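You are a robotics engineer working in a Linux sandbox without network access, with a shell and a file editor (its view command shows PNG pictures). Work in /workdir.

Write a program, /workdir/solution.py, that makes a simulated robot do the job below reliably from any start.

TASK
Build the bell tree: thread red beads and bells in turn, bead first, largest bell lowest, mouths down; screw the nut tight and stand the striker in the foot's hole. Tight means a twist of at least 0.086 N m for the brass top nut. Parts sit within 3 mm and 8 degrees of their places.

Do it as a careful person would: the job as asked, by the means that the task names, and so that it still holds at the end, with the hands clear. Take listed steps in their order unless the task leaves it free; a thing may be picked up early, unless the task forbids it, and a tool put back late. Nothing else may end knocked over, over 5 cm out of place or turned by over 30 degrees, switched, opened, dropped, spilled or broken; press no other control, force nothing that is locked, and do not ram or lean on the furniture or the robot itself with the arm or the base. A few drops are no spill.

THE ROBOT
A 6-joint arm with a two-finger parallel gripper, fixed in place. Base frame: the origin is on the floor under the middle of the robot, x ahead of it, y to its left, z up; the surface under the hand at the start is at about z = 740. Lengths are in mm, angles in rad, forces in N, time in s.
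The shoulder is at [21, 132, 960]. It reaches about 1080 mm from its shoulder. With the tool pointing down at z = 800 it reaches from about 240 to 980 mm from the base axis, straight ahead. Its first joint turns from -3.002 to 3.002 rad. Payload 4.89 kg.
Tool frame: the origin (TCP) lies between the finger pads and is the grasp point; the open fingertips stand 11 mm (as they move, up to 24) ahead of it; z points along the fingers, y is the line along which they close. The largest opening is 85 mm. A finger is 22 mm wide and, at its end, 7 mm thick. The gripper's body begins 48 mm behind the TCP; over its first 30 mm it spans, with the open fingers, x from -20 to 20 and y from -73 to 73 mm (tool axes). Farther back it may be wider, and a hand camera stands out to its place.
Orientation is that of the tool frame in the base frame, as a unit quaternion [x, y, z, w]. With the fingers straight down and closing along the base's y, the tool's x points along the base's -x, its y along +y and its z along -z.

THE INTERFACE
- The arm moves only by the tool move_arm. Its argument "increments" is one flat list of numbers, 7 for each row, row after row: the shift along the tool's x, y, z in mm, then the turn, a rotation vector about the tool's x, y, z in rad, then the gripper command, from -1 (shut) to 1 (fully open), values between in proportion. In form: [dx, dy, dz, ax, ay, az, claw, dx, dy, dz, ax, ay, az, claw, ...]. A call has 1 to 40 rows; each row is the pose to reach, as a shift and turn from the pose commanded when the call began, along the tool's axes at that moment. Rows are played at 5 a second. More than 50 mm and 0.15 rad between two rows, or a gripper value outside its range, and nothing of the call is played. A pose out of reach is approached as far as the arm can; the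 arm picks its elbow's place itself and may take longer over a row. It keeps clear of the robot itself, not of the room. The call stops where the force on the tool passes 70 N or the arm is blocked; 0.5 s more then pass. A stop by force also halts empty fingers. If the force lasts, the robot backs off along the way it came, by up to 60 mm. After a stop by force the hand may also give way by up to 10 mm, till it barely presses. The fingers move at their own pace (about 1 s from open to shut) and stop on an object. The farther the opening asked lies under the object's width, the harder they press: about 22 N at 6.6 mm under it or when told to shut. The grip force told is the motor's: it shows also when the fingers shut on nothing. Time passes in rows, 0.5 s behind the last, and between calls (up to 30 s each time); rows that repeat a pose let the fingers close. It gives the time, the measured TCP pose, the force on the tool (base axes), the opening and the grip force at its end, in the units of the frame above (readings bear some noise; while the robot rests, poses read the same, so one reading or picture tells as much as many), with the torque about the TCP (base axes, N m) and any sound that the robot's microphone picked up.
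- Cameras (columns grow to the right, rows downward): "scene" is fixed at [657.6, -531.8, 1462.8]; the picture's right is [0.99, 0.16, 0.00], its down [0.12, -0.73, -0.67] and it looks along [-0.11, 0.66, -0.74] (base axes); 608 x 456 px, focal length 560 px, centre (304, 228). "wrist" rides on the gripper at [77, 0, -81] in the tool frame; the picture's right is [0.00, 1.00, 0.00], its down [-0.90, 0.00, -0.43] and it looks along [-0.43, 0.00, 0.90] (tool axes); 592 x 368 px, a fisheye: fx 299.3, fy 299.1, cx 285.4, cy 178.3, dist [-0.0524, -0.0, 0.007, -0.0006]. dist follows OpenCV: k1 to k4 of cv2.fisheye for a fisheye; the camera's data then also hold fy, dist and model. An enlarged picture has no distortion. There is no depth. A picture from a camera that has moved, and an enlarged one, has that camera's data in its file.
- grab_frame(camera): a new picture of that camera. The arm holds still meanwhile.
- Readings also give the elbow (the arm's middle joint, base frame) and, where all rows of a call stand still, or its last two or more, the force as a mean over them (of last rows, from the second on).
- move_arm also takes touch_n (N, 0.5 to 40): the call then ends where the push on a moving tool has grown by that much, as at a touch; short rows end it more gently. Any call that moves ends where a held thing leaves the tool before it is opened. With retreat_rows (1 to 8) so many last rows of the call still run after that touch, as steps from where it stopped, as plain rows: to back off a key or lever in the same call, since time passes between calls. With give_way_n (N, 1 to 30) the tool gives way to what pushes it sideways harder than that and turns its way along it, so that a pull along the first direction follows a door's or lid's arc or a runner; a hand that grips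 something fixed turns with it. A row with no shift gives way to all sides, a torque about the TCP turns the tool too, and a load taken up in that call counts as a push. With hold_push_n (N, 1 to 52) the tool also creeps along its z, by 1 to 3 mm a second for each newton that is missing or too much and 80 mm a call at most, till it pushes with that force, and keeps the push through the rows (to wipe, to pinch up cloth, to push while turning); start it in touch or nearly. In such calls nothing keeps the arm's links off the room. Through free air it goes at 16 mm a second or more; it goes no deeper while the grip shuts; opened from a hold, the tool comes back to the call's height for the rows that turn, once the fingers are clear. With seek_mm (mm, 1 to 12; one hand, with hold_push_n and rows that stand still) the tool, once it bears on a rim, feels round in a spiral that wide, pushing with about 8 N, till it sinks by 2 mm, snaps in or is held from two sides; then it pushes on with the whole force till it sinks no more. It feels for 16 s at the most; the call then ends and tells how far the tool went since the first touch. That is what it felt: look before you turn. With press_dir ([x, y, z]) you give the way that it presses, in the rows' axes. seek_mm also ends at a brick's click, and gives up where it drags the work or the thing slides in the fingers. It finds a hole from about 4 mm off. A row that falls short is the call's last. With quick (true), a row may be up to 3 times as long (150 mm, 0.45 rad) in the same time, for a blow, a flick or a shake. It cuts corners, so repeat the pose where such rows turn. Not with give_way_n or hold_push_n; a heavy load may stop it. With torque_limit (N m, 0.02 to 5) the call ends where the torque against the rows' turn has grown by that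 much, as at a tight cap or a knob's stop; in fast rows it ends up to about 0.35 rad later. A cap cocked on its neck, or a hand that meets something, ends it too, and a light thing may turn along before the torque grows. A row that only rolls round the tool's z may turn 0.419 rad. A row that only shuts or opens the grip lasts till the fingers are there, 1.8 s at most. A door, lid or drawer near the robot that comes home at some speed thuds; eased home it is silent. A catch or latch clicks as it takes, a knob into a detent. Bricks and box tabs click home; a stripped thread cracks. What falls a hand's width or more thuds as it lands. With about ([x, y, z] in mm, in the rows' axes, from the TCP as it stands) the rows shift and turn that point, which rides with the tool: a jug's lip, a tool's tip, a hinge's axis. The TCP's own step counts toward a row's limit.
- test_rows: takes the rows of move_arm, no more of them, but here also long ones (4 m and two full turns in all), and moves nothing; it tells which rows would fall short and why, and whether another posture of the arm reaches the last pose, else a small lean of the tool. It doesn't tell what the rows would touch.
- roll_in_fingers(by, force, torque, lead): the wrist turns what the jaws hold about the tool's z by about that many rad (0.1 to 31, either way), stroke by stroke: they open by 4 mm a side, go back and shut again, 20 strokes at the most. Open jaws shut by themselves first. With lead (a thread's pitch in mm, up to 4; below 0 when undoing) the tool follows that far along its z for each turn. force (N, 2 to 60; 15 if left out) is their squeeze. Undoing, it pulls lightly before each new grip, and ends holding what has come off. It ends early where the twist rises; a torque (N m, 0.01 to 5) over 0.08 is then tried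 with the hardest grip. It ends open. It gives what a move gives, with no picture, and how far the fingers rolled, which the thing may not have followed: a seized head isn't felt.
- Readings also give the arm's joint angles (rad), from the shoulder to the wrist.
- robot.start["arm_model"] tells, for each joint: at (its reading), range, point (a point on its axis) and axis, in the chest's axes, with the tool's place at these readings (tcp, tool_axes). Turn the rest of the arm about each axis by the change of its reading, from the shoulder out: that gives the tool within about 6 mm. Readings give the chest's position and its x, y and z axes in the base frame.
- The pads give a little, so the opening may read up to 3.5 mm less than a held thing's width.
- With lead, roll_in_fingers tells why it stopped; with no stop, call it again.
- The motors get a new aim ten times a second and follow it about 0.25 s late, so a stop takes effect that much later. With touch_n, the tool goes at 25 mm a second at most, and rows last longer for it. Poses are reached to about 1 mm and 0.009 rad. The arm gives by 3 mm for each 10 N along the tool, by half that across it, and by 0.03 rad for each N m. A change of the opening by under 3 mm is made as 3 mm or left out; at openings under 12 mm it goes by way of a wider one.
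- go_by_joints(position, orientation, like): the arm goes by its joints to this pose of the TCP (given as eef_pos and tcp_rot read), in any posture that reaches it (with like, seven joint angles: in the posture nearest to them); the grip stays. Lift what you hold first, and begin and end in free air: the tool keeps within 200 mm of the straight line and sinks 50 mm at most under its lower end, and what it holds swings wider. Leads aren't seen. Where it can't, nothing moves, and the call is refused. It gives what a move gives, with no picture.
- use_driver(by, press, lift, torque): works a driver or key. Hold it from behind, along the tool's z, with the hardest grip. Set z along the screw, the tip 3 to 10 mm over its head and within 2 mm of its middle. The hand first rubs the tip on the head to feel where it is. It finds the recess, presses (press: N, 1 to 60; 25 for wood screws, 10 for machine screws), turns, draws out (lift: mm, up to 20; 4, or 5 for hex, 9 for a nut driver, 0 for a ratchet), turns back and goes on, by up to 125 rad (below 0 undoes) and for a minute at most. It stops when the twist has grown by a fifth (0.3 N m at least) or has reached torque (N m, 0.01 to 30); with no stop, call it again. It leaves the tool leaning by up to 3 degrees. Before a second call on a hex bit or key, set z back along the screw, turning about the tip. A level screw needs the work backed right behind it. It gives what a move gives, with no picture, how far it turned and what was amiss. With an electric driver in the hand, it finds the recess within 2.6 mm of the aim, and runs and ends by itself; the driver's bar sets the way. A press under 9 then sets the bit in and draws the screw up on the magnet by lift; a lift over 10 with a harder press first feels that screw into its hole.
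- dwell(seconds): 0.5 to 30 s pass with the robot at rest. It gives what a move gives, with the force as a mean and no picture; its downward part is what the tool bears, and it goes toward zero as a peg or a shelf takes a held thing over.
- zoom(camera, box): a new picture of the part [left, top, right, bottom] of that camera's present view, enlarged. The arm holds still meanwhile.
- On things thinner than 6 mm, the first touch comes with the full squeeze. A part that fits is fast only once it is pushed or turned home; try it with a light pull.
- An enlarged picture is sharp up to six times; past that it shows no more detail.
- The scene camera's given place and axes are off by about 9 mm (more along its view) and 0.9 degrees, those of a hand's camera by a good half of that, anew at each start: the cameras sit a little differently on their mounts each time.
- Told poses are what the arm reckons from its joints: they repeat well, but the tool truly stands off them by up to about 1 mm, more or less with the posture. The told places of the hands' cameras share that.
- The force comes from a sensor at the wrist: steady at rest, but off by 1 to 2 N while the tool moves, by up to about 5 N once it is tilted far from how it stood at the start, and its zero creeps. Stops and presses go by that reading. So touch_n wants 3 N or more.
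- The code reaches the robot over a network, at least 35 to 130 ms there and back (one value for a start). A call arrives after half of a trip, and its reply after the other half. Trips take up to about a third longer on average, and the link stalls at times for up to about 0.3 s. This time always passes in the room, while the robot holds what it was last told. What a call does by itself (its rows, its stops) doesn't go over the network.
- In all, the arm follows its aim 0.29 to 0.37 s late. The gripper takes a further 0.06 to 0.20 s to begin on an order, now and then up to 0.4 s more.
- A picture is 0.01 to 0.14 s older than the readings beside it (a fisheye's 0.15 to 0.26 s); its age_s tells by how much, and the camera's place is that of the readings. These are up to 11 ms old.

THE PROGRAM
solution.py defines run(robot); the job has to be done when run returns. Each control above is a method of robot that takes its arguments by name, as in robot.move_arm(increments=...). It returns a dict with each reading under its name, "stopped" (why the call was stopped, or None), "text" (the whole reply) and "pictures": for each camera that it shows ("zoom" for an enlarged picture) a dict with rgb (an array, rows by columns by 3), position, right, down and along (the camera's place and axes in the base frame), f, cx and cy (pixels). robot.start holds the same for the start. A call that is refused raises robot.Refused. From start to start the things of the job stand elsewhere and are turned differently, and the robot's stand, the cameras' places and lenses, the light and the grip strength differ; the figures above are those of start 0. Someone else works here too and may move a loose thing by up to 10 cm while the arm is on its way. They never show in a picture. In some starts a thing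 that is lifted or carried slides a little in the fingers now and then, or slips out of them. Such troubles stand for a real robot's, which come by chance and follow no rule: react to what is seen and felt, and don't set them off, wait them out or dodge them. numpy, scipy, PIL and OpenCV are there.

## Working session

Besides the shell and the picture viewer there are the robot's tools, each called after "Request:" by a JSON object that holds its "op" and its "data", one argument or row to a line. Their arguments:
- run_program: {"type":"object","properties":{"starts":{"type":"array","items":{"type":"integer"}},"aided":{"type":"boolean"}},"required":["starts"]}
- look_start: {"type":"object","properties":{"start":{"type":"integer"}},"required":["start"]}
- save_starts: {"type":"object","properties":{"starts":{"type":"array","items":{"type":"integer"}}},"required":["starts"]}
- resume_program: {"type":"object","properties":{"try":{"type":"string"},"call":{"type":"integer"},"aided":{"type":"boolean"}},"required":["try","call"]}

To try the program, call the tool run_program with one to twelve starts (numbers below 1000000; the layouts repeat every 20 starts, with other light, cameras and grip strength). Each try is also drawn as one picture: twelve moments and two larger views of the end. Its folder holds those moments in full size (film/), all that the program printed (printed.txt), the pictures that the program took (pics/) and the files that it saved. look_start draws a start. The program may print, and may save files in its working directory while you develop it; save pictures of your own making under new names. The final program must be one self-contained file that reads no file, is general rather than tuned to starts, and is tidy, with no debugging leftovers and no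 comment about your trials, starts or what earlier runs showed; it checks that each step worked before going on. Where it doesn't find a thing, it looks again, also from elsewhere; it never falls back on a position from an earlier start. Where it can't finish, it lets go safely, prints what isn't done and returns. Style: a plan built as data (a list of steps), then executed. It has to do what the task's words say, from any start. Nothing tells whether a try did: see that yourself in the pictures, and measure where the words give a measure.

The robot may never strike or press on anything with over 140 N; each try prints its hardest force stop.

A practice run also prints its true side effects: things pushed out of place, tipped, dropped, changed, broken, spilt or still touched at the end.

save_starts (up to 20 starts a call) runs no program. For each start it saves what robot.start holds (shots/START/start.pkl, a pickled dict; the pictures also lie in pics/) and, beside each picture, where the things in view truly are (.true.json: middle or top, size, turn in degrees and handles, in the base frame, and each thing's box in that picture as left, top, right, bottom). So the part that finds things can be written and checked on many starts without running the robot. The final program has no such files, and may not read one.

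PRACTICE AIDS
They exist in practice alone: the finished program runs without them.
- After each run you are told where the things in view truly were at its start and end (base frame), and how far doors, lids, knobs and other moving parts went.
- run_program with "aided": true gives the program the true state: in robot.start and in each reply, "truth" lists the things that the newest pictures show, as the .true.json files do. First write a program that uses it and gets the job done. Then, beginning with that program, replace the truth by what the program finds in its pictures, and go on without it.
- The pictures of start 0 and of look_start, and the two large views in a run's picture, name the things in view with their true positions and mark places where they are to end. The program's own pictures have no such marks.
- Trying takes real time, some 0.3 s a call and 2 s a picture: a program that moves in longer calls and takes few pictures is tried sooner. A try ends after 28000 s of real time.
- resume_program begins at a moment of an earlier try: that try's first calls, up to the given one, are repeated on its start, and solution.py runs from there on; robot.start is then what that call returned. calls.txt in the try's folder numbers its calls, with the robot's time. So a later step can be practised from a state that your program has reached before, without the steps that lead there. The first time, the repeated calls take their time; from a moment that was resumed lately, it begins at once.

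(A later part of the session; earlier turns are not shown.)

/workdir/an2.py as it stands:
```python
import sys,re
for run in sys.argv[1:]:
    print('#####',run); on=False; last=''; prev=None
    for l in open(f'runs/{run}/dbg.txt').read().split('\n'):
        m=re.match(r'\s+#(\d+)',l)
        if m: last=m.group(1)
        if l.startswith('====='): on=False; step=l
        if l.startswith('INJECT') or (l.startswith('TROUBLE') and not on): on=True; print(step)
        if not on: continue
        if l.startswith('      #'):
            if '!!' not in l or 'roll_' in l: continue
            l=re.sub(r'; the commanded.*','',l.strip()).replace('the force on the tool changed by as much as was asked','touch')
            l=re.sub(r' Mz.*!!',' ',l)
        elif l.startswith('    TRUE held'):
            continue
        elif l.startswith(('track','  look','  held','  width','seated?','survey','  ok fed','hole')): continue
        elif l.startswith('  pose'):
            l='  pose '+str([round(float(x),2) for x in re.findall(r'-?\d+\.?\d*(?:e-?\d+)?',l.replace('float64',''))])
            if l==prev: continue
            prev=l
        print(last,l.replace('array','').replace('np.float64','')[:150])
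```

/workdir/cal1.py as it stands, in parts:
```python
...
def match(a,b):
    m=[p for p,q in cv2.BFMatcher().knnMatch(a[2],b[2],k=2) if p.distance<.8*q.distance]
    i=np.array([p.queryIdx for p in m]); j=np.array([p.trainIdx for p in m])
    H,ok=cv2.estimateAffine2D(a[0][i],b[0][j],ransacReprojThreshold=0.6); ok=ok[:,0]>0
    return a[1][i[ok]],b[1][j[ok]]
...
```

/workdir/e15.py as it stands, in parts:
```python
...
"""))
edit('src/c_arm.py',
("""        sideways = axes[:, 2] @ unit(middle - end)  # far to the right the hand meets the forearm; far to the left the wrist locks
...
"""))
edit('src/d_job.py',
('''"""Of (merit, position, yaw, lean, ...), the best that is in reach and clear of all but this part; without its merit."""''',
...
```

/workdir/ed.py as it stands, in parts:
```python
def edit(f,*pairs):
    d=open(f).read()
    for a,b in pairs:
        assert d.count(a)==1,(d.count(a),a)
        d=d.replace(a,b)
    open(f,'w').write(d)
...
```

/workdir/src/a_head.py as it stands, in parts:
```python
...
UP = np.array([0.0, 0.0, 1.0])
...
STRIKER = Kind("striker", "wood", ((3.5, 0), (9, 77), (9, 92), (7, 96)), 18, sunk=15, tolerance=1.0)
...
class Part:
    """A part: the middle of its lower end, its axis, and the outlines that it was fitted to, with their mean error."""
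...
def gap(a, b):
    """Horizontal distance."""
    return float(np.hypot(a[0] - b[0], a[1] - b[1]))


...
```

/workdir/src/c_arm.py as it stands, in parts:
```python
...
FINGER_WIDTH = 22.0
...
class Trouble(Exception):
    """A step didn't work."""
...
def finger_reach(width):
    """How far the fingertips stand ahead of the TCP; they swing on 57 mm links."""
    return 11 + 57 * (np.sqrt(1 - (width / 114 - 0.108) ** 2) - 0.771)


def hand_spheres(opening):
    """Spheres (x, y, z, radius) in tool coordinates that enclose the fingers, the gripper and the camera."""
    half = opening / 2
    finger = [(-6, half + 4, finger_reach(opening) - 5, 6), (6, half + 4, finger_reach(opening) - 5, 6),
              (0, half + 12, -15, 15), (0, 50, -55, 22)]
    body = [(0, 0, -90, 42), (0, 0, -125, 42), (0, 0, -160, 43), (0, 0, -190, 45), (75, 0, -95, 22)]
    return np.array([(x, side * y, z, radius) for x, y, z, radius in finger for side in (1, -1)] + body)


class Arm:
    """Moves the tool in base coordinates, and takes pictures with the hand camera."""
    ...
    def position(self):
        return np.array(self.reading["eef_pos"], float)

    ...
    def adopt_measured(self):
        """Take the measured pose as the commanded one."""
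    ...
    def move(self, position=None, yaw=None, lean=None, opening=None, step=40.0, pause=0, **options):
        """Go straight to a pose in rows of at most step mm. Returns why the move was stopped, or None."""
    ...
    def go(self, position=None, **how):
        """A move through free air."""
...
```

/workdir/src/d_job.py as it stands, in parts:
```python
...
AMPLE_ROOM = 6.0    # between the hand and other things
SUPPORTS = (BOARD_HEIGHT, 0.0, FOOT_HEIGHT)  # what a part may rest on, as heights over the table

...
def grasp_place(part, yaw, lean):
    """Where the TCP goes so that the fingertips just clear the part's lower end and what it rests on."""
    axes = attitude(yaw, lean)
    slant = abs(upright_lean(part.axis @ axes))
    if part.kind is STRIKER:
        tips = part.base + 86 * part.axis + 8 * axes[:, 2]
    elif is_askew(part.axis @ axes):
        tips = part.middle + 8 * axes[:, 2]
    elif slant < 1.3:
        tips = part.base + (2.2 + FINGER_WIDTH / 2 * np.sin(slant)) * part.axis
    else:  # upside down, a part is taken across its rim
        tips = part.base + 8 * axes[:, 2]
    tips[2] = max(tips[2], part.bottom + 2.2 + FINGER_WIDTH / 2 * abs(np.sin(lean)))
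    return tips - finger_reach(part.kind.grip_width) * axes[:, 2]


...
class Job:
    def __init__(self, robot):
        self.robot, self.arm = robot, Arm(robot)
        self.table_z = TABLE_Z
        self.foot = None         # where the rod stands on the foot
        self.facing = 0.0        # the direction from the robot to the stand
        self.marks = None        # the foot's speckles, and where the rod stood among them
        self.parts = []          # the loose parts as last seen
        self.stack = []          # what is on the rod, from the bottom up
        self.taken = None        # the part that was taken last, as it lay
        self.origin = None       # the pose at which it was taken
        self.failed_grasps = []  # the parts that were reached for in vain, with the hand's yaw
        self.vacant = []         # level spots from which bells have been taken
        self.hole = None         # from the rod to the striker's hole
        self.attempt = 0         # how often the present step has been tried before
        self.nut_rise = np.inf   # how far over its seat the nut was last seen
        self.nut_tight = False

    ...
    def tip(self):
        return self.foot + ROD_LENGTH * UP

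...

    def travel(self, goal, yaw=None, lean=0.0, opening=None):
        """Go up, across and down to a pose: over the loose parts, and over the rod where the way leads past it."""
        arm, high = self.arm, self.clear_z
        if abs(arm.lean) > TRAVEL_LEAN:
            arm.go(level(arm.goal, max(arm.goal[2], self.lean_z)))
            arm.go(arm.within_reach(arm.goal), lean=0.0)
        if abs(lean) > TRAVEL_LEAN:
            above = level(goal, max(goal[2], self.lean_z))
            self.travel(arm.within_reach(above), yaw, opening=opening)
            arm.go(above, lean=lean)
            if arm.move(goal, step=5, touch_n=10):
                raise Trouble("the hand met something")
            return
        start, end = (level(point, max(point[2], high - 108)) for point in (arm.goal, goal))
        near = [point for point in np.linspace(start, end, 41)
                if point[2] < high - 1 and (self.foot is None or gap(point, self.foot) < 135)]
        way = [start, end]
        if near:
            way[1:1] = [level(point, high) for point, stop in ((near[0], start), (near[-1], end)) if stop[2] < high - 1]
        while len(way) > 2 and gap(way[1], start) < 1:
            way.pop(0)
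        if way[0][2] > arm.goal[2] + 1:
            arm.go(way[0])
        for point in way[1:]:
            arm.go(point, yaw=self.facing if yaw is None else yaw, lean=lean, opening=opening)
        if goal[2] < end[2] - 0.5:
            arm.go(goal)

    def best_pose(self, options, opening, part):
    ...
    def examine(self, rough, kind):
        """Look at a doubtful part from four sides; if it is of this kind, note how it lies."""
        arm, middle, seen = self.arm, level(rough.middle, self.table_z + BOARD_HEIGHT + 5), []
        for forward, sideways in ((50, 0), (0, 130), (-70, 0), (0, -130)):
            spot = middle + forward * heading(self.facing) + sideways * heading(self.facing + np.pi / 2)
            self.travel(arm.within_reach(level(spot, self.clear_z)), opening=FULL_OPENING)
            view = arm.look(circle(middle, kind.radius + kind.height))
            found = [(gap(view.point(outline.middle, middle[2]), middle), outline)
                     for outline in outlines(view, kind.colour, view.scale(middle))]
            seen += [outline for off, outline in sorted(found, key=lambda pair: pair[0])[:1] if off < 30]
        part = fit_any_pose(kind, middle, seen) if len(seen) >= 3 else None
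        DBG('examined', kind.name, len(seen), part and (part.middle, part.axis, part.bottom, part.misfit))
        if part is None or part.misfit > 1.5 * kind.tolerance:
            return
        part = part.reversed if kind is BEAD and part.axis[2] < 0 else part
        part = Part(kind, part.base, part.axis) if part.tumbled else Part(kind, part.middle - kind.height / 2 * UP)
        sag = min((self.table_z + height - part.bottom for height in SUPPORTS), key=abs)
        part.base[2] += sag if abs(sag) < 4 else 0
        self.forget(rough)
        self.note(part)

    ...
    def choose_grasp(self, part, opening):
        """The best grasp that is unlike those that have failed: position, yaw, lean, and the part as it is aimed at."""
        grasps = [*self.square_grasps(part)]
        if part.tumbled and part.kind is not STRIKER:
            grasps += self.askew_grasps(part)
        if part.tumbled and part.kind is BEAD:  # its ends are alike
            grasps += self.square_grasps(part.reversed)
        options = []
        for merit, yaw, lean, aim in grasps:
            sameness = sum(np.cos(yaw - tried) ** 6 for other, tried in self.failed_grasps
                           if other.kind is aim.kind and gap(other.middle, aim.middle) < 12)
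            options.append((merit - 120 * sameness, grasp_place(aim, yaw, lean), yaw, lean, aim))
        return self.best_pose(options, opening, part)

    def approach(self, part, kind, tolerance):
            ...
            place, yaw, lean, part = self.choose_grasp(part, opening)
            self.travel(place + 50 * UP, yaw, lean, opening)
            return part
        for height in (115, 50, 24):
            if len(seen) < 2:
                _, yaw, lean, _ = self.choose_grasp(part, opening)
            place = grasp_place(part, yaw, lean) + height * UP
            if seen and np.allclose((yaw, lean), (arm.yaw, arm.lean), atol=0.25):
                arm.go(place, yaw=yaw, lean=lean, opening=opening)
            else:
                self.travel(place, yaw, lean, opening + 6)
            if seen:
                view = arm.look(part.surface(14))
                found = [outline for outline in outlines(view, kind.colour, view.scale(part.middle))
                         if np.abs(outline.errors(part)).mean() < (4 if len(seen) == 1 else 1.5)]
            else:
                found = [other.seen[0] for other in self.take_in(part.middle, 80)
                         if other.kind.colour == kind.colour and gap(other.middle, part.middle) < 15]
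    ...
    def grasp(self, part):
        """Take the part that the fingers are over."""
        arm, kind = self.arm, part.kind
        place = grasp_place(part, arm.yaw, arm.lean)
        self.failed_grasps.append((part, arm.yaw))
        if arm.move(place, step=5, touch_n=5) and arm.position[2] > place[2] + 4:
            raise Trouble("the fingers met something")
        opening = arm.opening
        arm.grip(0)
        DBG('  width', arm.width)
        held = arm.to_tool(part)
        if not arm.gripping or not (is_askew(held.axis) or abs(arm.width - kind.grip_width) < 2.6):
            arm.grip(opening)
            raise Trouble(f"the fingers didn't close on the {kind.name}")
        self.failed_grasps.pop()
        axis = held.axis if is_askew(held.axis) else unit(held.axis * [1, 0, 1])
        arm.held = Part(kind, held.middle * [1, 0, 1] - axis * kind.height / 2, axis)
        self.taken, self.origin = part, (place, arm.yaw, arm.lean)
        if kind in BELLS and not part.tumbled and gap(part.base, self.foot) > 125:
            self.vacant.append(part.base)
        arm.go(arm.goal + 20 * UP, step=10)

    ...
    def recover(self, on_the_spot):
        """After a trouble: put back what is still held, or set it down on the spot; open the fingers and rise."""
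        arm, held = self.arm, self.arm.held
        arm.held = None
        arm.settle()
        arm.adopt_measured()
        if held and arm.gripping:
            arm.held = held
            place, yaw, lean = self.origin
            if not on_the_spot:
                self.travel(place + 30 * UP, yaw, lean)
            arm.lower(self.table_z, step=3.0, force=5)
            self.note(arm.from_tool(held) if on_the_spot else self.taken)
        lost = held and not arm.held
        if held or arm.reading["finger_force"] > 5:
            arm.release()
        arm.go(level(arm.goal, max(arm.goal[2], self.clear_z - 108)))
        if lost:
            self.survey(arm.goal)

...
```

View /workdir/m.png

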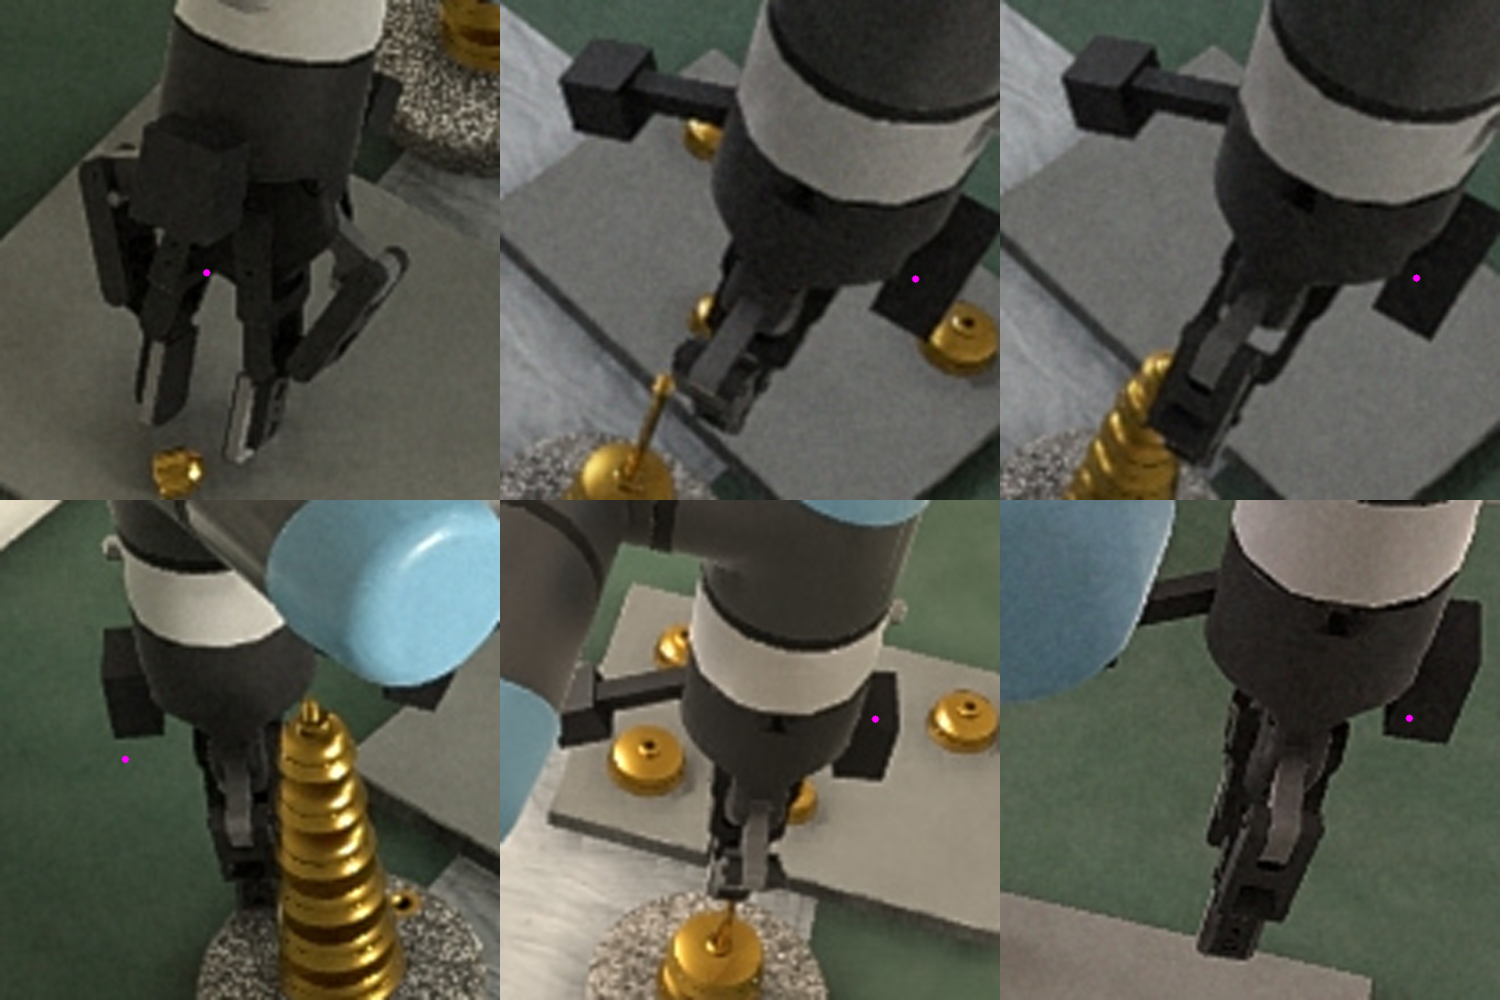

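```bash
cd /workdir && python3 an2.py 026_start77 | cut -c1-170 | awk '/INJECT bead/{f=1} f' | head -24; n=$(grep -n "doesn't go into" runs/026_start77/dbg.txt | head -1 | cut -d: -f1); sed -n "$((n-34)),$((n))p" runs/026_start77/dbg.txt | cut -c1-170; python3 an2.py 026_start70 | cut -c1-170 | awk '/screw the nut/{f=1} f' | head -60
```

```text
302 INJECT bead
303 #303 move_ 388.4 [707.9, -10.3, 984.0] F [-0.2, -1.2, 0.4]  heard: thud
303     TRUE new red spacer bead [710. -19. 768.] tilt 0
303 grip doubtful 29.3 0.0
304 TROUBLE the bead slipped out of the fingers
326     TRUE new red spacer bead [ 694. -155.  768.] tilt 0
326     TRUE new red spacer bead [635. -85. 768.] tilt 0
326     TRUE new red spacer bead [ 629. -149.  768.] tilt 0
326     TRUE new wooden striker [ 764. -143.  791.] tilt 4
326     TRUE new brass top nut [772. -52. 767.] tilt 0
326     TRUE new bead board [700. -90. 752.] tilt 0
335 #335 move_ 421.7 [686.0, 120.1, 958.9] F [1.3, 0.2, 0.1]  stopped in row 7: touch
335   TOUCH at 3.81
336 #336 move_ 423.8 [686.8, 120.6, 947.0] F [2.9, 0.5, -0.6]  stopped in row 8: touch
336   TOUCH at 15.71
337 #337 move_ 433.4 [686.9, 120.4, 937.8] F [2.4, 0.7, -0.1]  the tool went since the first touch: [-0.4, -0.1, -8.9] stopped in row 3: it sank and bears
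338 #338 move_ 436.9 [687.2, 120.9, 909.0] F [3.3, 0.4, -0.8]  stopped in row 15: touch
338   TOUCH at 53.74
338 TROUBLE the bead doesn't go into its place
346 #346 move_ 446.2 [708.5, -17.7, 782.9] F [-0.1, -1.1, 0.6]  stopped in row 13: touch
347     TRUE new red spacer bead [715. -17. 768.] tilt 0
376     TRUE new red spacer bead [693. 122. 830.] tilt 0
380   ok seated bead ((0.5037974061445993), 0.4941981615084545)
===== thread the broad bell
    TRUE new wooden striker [ 764. -143.  791.] tilt 4
    TRUE new brass top nut [772. -52. 767.] tilt 0
    TRUE new bead board [700. -90. 752.] tilt 0
  width 17.3
      #327 move_ 413.1 [708.5, -17.2, 803.1] F [-0.2, -0.8, -0.2] Mz -0.02 w 17.3 31.8  
    TRUE held red spacer bead [-6.37 -1.   25.12] tilt 8
      #328 move_ 414.2 [708.7, -17.4, 876.0] F [0.1, -0.7, 0.6] Mz -0.01 w 17.3 31.6  
    TRUE held red spacer bead [-5.26 -0.51 25.01] tilt 8
      #329 move_ 415.4 [708.8, -10.1, 984.2] F [0.0, 0.0, 0.0] Mz 0.01 w 17.3 32.0  
    TRUE held red spacer bead [-5.29  0.19 25.21] tilt 8
      #330 move_ 417.1 [720.3, 128.6, 983.9] F [0.0, -1.0, 0.9] Mz 0.0 w 17.3 31.2  
    TRUE held red spacer bead [-5.56 -0.61 24.95] tilt 8
      #331 dwell 418.1 [720.4, 128.3, 983.8] F [0.0, -1.1, 0.8] Mz 0.0 w 17.3 31.5 {'seconds': 0.5} 
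    TRUE held red spacer bead [-5.52 -0.29 24.84] tilt 8
      #332 zoom
    TRUE held red spacer bead [-5.52 -0.29 24.84] tilt 8
track [-0.04 -0.3   0.  ] 682
      #333 zoom
    TRUE held red spacer bead [-5.52 -0.29 24.84] tilt 8
  held [ 0.57  0.   26.82] free (array([-7.28,  1.14, 28.43]), 0.11043073979847347) flat [-5.86  1.41 26.87]
  held (array([-5.86,  1.41, 26.87]), 0.17054155032121737)
      #334 move_ 419.8 [686.0, 119.4, 968.8] F [-0.1, -0.4, 0.8] Mz 0.02 w 17.3 31.6  
    TRUE held red spacer bead [-5.86 -0.46 24.86] tilt 8
      #335 move_ 421.7 [686.0, 120.1, 958.9] F [1.3, 0.2, 0.1] Mz 0.0 w 17.3 31.6 {'touch_n': 7} !! stopped in row 7: the force on the tool changed by as much as was aske
    TRUE held red spacer bead [-5.92 -0.16 24.96] tilt 8
  TOUCH at 3.81
      #336 move_ 423.8 [686.8, 120.6, 947.0] F [2.9, 0.5, -0.6] Mz 0.02 w 17.3 31.6 {'touch_n': 7} !! stopped in row 8: the force on the tool changed by as much as was as
    TRUE held red spacer bead [-6.11 -0.74 25.02] tilt 7
  TOUCH at 15.71
      #337 move_ 433.4 [686.9, 120.4, 937.8] F [2.4, 0.7, -0.1] Mz 0.03 w 17.3 31.9 {'hold_push_n': 5, 'seek_mm': 4, 'press_dir': [0.007172143177917707, 0.000267686118145
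    TRUE held red spacer bead [-6.08 -0.46 24.81] tilt 5
      #338 move_ 436.9 [687.2, 120.9, 909.0] F [3.3, 0.4, -0.8] Mz 0.02 w 17.3 31.7 {'touch_n': 7} !! stopped in row 15: the force on the tool changed by as much as was a
    TRUE held red spacer bead [-5.79  0.08 24.05] tilt 3
  TOUCH at 53.74
TROUBLE the bead doesn't go into its place
===== screw the nut tight
547 TROUBLE the nut slipped out of the fingers
===== screw the nut tight
549 INJECT nut
569 examined nut 4 (([696.38, -76.4 , 747.99]), ([-0.8, -0.6,  0. ]), (738.3530790724787), 0.6284879071644067)
569   pose [0.72, 0.0, -6.31, -52.07]
573 #573 move_ 715.7 [703.7, -71.5, 788.1] F [-0.1, -0.2, 1.5]  stopped in row 8: touch
573 TROUBLE the fingers met something
593 examined nut 4 (([696.38, -76.6 , 748.26]), ([-0.8 , -0.6 ,  0.01]), (738.537472230178), 0.5948829914972332)
593   pose [-0.5, -0.6, 2.6, -82.17]
600 setting upright -2.12 [ 0.3  -0.94  0.19]
600   pose [0.2, -1.1, 6.0, -9.22]
600 set down [632.65 198.06 780.18] [614.64 195.67 757.18] -1.1
608 #608 move_ 775.7 [633.1, 198.1, 778.6] F [-2.1, -1.8, 3.1]  stopped in row 18: touch
609     TRUE new brass top nut [613. 196. 767.] tilt 90
609   pose [0.0, 0.0, 6.0, 22.0]
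617 not it nut [613.07 195.55 757.18] 0.57
630 examined nut 4 (([611.96, 194.11, 766.24]), ([ 0.14, -0.99, -0.  ]), (756.6429454765708), 0.21970638309477206)
630   pose [1.78, 0.6, 6.0, -1.77]
636 #636 move_ 818.5 [613.8, 178.4, 786.5] F [-0.2, 0.4, -0.6]  stopped in row 1: the held thing left the tool
636     TRUE new brass top nut [608. 210. 767.] tilt 90
637 TROUBLE the fingers didn't close on the nut
659 examined nut 4 (([606.36, 207.67, 766.23]), ([-0.65, -0.76, -0.01]), (756.593282200741), 0.23545590530957844)
659   pose [-2.21, -0.9, 6.0, 0.52]
665     TRUE new brass top nut [613. 217. 767.] tilt 90
666 TROUBLE the fingers didn't close on the nut
688 examined nut 4 (([611.94, 215.01, 766.35]), ([-0.65, -0.76,  0.01]), (756.6804100921387), 0.21871786330739285)
688   pose [-0.6, 0.0, 6.0, -73.19]
694 setting upright -1.37 [ 0.04 -1.   -0.01]
694   pose [0.0, -0.1, 6.0, -9.14]
694 set down [616.65 195.53 783.62] [614.64 195.67 757.18] -0.1
695 #695 move_ 907.4 [609.3, 217.5, 876.8] F [1.4, 0.0, 0.7]  stopped in row 2: the held thing left the tool
695 grip doubtful 0.0 23.9
696 TROUBLE the nut slipped out of the fingers
718 examined nut 4 (([611.91, 214.07, 765.53]), ([-0.53, -0.57, -0.63]), (756.2553528320354), 0.169308220077037)
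718   pose [-0.6, 0.0, 6.0, -75.45]
724 grip doubtful 21.7 0.9
725     TRUE new brass top nut [618. 223. 768.] tilt 90
725 TROUBLE the nut slipped out of the fingers
732 FAILED
732 
```

```bash
cd /workdir && awk '/#304 /{f=1} /#327 /{f=0} f' runs/026_start77/dbg.txt | cut -c1-190 | tail -32; grep -n "board" runs/02[2-6]_*/dbg.txt | grep "TRUE new" | cut -c1-120
```

```text
survey [707.8  -10.4  756.88] [('bead', [635.0, -88.0, 757.0], 0.17), ('bead', [709.0, -17.0, 757.0], 0.23), ('nut', [772.0, -55.0, 757.0], 0.23)]
      #312 move_ 396.1 [632.9, 112.2, 984.7] F [-0.9, -1.2, 0.4] Mz 0.01 w 85.2 0.2  
      #313 dwell 397.1 [633.1, 111.8, 984.7] F [-0.5, -1.6, 0.2] Mz 0.01 w 85.2 0.0 {'seconds': 0.5} 
      #314 zoom
track [0.28 0.08 0.  ] 619
seated? bead None
  pose (np.float64(0.0), np.float64(0.0), np.float64(6.0), np.float64(22.0))
      #315 move_ 400.1 [704.8, -9.9, 983.3] F [-0.6, -0.1, 0.9] Mz 0.0 w 44.4 0.1  
      #316 move_ 402.2 [709.2, -17.3, 897.7] F [-0.5, -0.7, 1.2] Mz 0.02 w 44.4 0.1  
      #317 dwell 403.3 [709.2, -17.3, 897.7] F [-0.5, -0.6, 1.1] Mz 0.01 w 44.4 0.0 {'seconds': 0.5} 
      #318 zoom
survey [708.65 -17.37 756.88] [('bead', [708.0, -18.0, 757.0], 0.16), ('nut', [772.0, -55.0, 757.0], 0.21)]
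  look bead [708.45 -17.61 756.88] 0.16
  pose (np.float64(0.0), np.float64(0.0), np.float64(6.0), np.float64(22.0))
      #319 move_ 404.8 [708.9, -17.6, 833.0] F [-0.7, -0.9, 0.5] Mz 0.02 w 38.4 0.0  
      #320 dwell 405.8 [708.9, -17.3, 832.8] F [-0.6, -1.4, 0.9] Mz 0.02 w 38.4 0.0 {'seconds': 0.5} 
      #321 zoom
  look bead [708.5  -17.67 756.88] 0.16
      #322 move_ 406.9 [708.5, -17.3, 807.4] F [-0.8, -0.4, 0.8] Mz 0.03 w 38.4 0.0  
      #323 dwell 407.9 [708.4, -17.2, 807.5] F [-0.6, -0.7, 1.3] Mz 0.02 w 38.4 0.1 {'seconds': 0.5} 
      #324 zoom
  look bead [708.48 -17.64 756.88] 0.17
      #325 move_ 409.8 [708.8, -17.5, 783.0] F [-0.6, 0.1, 0.9] Mz 0.02 w 38.4 0.0 {'touch_n': 5} 
      #326 move_ 412.0 [709.0, -18.2, 783.7] F [1.0, -4.1, 1.2] Mz 0.03 w 17.3 31.7  
    TRUE held red spacer bead [-5.85 -0.85 24.74] tilt 8
    TRUE new red spacer bead [ 694. -155.  768.] tilt 0
    TRUE new red spacer bead [635. -85. 768.] tilt 0
    TRUE new red spacer bead [ 629. -149.  768.] tilt 0
    TRUE new wooden striker [ 764. -143.  791.] tilt 4
    TRUE new brass top nut [772. -52. 767.] tilt 0
    TRUE new bead board [700. -90. 752.] tilt 0
  width 17.3
runs/026_start77/dbg.txt:548:    TRUE new bead board [700. -90. 752.] tilt 0
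```

```bash
cd /workdir && cat > e16.py <<'EOF'
from ed import *
edit('src/c_arm.py',
('''that enclose the fingers, the gripper and the camera."""''','''that enclose the fingers, the gripper and its fittings."""'''),
("""    finger = [(-6, half + 4, finger_reach(opening) - 5, 6), (6, half + 4, finger_reach(opening) - 5, 6),
              (0, half + 12, -15, 15), (0, 50, -55, 22)]
    body = [(0, 0, -90, 42), (0, 0, -125, 42), (0, 0, -160, 43), (0, 0, -190, 45), (75, 0, -95, 22)]
    return np.array([(x, side * y, z, radius) for x, y, z, radius in finger for side in (1, -1)] + body)
""","""    finger = [(-6, half + 4, finger_reach(opening) - 5, 6), (6, half + 4, finger_reach(opening) - 5, 6),
              (0, half + 12, -15, 15), (0, 50, -55, 22)]
    front_box = [(-47, 8, -99, 21), (-47, 8, -112, 21)]
    body = [(0, 0, -90, 42), (0, 0, -125, 42), (0, 0, -160, 43), (0, 0, -190, 45)]
    camera = [(75, 0, -95, 22)]
    return np.array([(x, side * y, z, radius) for x, y, z, radius in finger + front_box for side in (1, -1)] + body + camera)
"""))
edit('src/d_job.py',
("        tips = part.base + (2.2 + FINGER_WIDTH / 2 * np.sin(slant)) * part.axis\n",
 "        tips = part.base + (2.2 + FINGER_WIDTH / 2 * np.sin(min(slant, 0.35))) * part.axis\n"),
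("        self.failed_grasps = []  # the parts that were reached for in vain, with the hand's yaw\n",
 "        self.mishaps = []        # where, and at which yaw, the empty hand has got into trouble\n"),
("        self.failed_grasps.append((part, arm.yaw))\n",""),
("        self.failed_grasps.pop()\n",""),
("""            sameness = sum(np.cos(yaw - tried) ** 6 for other, tried in self.failed_grasps
                           if other.kind is aim.kind and gap(other.middle, aim.middle) < 12)
            options.append((merit - 120 * sameness, grasp_place(aim, yaw, lean), yaw, lean, aim))
""","""            place = grasp_place(aim, yaw, lean)
            sameness = sum(np.cos(yaw - tried) ** 6 for spot, tried in self.mishaps if gap(spot, place) < 50)
            options.append((merit - 120 * sameness, place, yaw, lean, aim))
"""),
("""        arm.adopt_measured()
        if held and arm.gripping:
""","""        arm.adopt_measured()
        if not held and arm.position[2] < self.tip[2] - 40:
            self.mishaps.append((arm.position, arm.yaw))
        if held and arm.gripping:
"""),
("""            arm.go(above, lean=lean)
            if arm.move(goal, step=5, touch_n=10):
                raise Trouble("the hand met something")
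            return
""","""            arm.go(above, lean=lean)
            arm.go(goal, **WARILY)
            return
"""),
("""            arm.go(point, yaw=self.facing if yaw is None else yaw, lean=lean, opening=opening)
        if goal[2] < end[2] - 0.5:
            arm.go(goal)
""","""            self.advance(point, yaw=self.facing if yaw is None else yaw, lean=lean, opening=opening)
        if goal[2] < end[2] - 0.5:
            self.advance(goal)
"""),
("""    def travel(self, goal,""",'''    def advance(self, goal, **pose):
        """A straight move; down beside the tree, it ends at a touch."""
        beside_tree = self.foot is not None and gap(goal, self.foot) < 110 and goal[2] < self.tip[2] - 10
        self.arm.go(goal, **pose, **(WARILY if beside_tree else {}))

    def travel(self, goal,'''),
("                arm.go(place, yaw=yaw, lean=lean, opening=opening)\n","                self.advance(place, yaw=yaw, lean=lean, opening=opening)\n"),
("SUPPORTS = (BOARD","WARILY = {\"step\": 5, \"touch_n\": 10}  # how the hand moves where it may meet something\nSUPPORTS = (BOARD"),
("""        part = Part(kind, part.base, part.axis) if part.tumbled else Part(kind, part.middle - kind.height / 2 * UP)
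""","""        axis = part.axis if part.tumbled or kind is STRIKER else UP  # the striker may lean in its board
        part = Part(kind, part.middle - kind.height / 2 * axis, axis)
"""),
)
EOF
python3 e16.py; grep -n "self.tip\[2\] - 40" src/d_job.py
```

```text
542:        if not held and arm.position[2] < self.tip[2] - 40:
```

```bash
cd /workdir && sed -i 's/if not held and arm.position\[2\] < self.tip\[2\] - 40:/if not held and arm.position[2] < self.lean_z - 50:/' src/d_job.py && cat > an5.py <<'EOF'
import glob,re
n=0
for d in sorted(glob.glob('runs/0[12][0-9]_*/dbg.txt')):
    if int(d[5:8])<19: continue
    L=open(d).read().split('\n'); inj=-99; n+=1; pos=[]; foot=None
    for i,l in enumerate(L):
        if l.startswith('INJECT'): inj=i
        if l.startswith('tip'): foot=[float(x) for x in re.search(r'\[(.*)\]',l).group(1).split()]
        m=re.match(r"\s+#(\d+) move_ \S+ \[([^\]]*)\]",l)
        if m: pos.append([round(float(x)) for x in m.group(2).split(',')])
        if l.startswith('TROUBLE') and 'slipped' in l and i-inj>12:
            land=[x.split('new')[1].strip()[-32:] for x in L[i-6:i+60] if 'TRUE new' in x][:2]
            print(d[5:-8],l[12:26],'z',pos[-2][2],pos[-1][2],'to rod',round(((pos[-1][0]-foot[0])**2+(pos[-1][1]-foot[1])**2)**.5),land[-1:] )
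print(n)
EOF
python3 an5.py; ./mk.sh src/y_slip.py
```

```text
019_start3 largest bell s z 984 877 to rod 204 ['ime bell [503. -15. 750.] tilt 0']
019_start3 nut slipped ou z 784 804 to rod 170 [' top nut [709. -51. 775.] tilt 0']
021_start19 little bell sl z 783 803 to rod 247 []
022_start44 largest bell s z 780 800 to rod 183 ['ime bell [625. 308. 768.] tilt 0']
022_start45 narrow bell sl z 805 878 to rod 250 ['ime bell [288. 858. 768.] tilt 0']
022_start46 largest bell s z 985 985 to rod 30 ['e bell [725. 132. 766.] tilt 152']
023_start46 largest bell s z 780 800 to rod 242 []
023_start53 smallest bell  z 803 877 to rod 157 ['ime bell [678. 218. 836.] tilt 1']
023_start57 broad bell sli z 782 802 to rod 162 []
023_start58 broad bell sli z 877 986 to rod 132 ['ime bell [637. 137. 768.] tilt 0']
023_start58 narrow bell sl z 876 944 to rod 177 ['ime bell [790. 228. 768.] tilt 0']
023_start59 largest bell s z 878 986 to rod 130 ['e bell [603. 250. 768.] tilt 180']
023_start59 narrow bell sl z 804 877 to rod 266 ['ime bell [696. 296. 768.] tilt 0']
023_start62 largest bell s z 876 954 to rod 162 ['ime bell [754. 180. 768.] tilt 0']
023_start62 largest bell s z 799 877 to rod 213 ['ime bell [754. 180. 768.] tilt 0']
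023_start62 smallest bell  z 783 803 to rod 153 []
024_start66 smallest bell  z 787 877 to rod 253 ['ime bell [924. 173. 750.] tilt 0']
025_start63 broad bell sli z 796 815 to rod 51 ['ime bell [782.  12. 750.] tilt 0']
025_start63 nut slipped ou z 818 781 to rod 163 [' top nut [631. 168. 767.] tilt 0']
025_start75 large bell sli z 806 948 to rod 227 ['e bell [791. 371. 750.] tilt 179']
025_start75 large bell sli z 877 877 to rod 241 ['e bell [754. 253. 768.] tilt 180']
026_start70 little bell sl z 782 802 to rod 256 []
026_start70 nut slipped ou z 876 984 to rod 132 ['top nut [698. -75. 749.] tilt 90']
026_start70 nut slipped ou z 803 877 to rod 258 ['top nut [618. 223. 768.] tilt 90']
026_start70 nut slipped ou z 784 803 to rod 256 ['top nut [618. 223. 768.] tilt 90']
61
```

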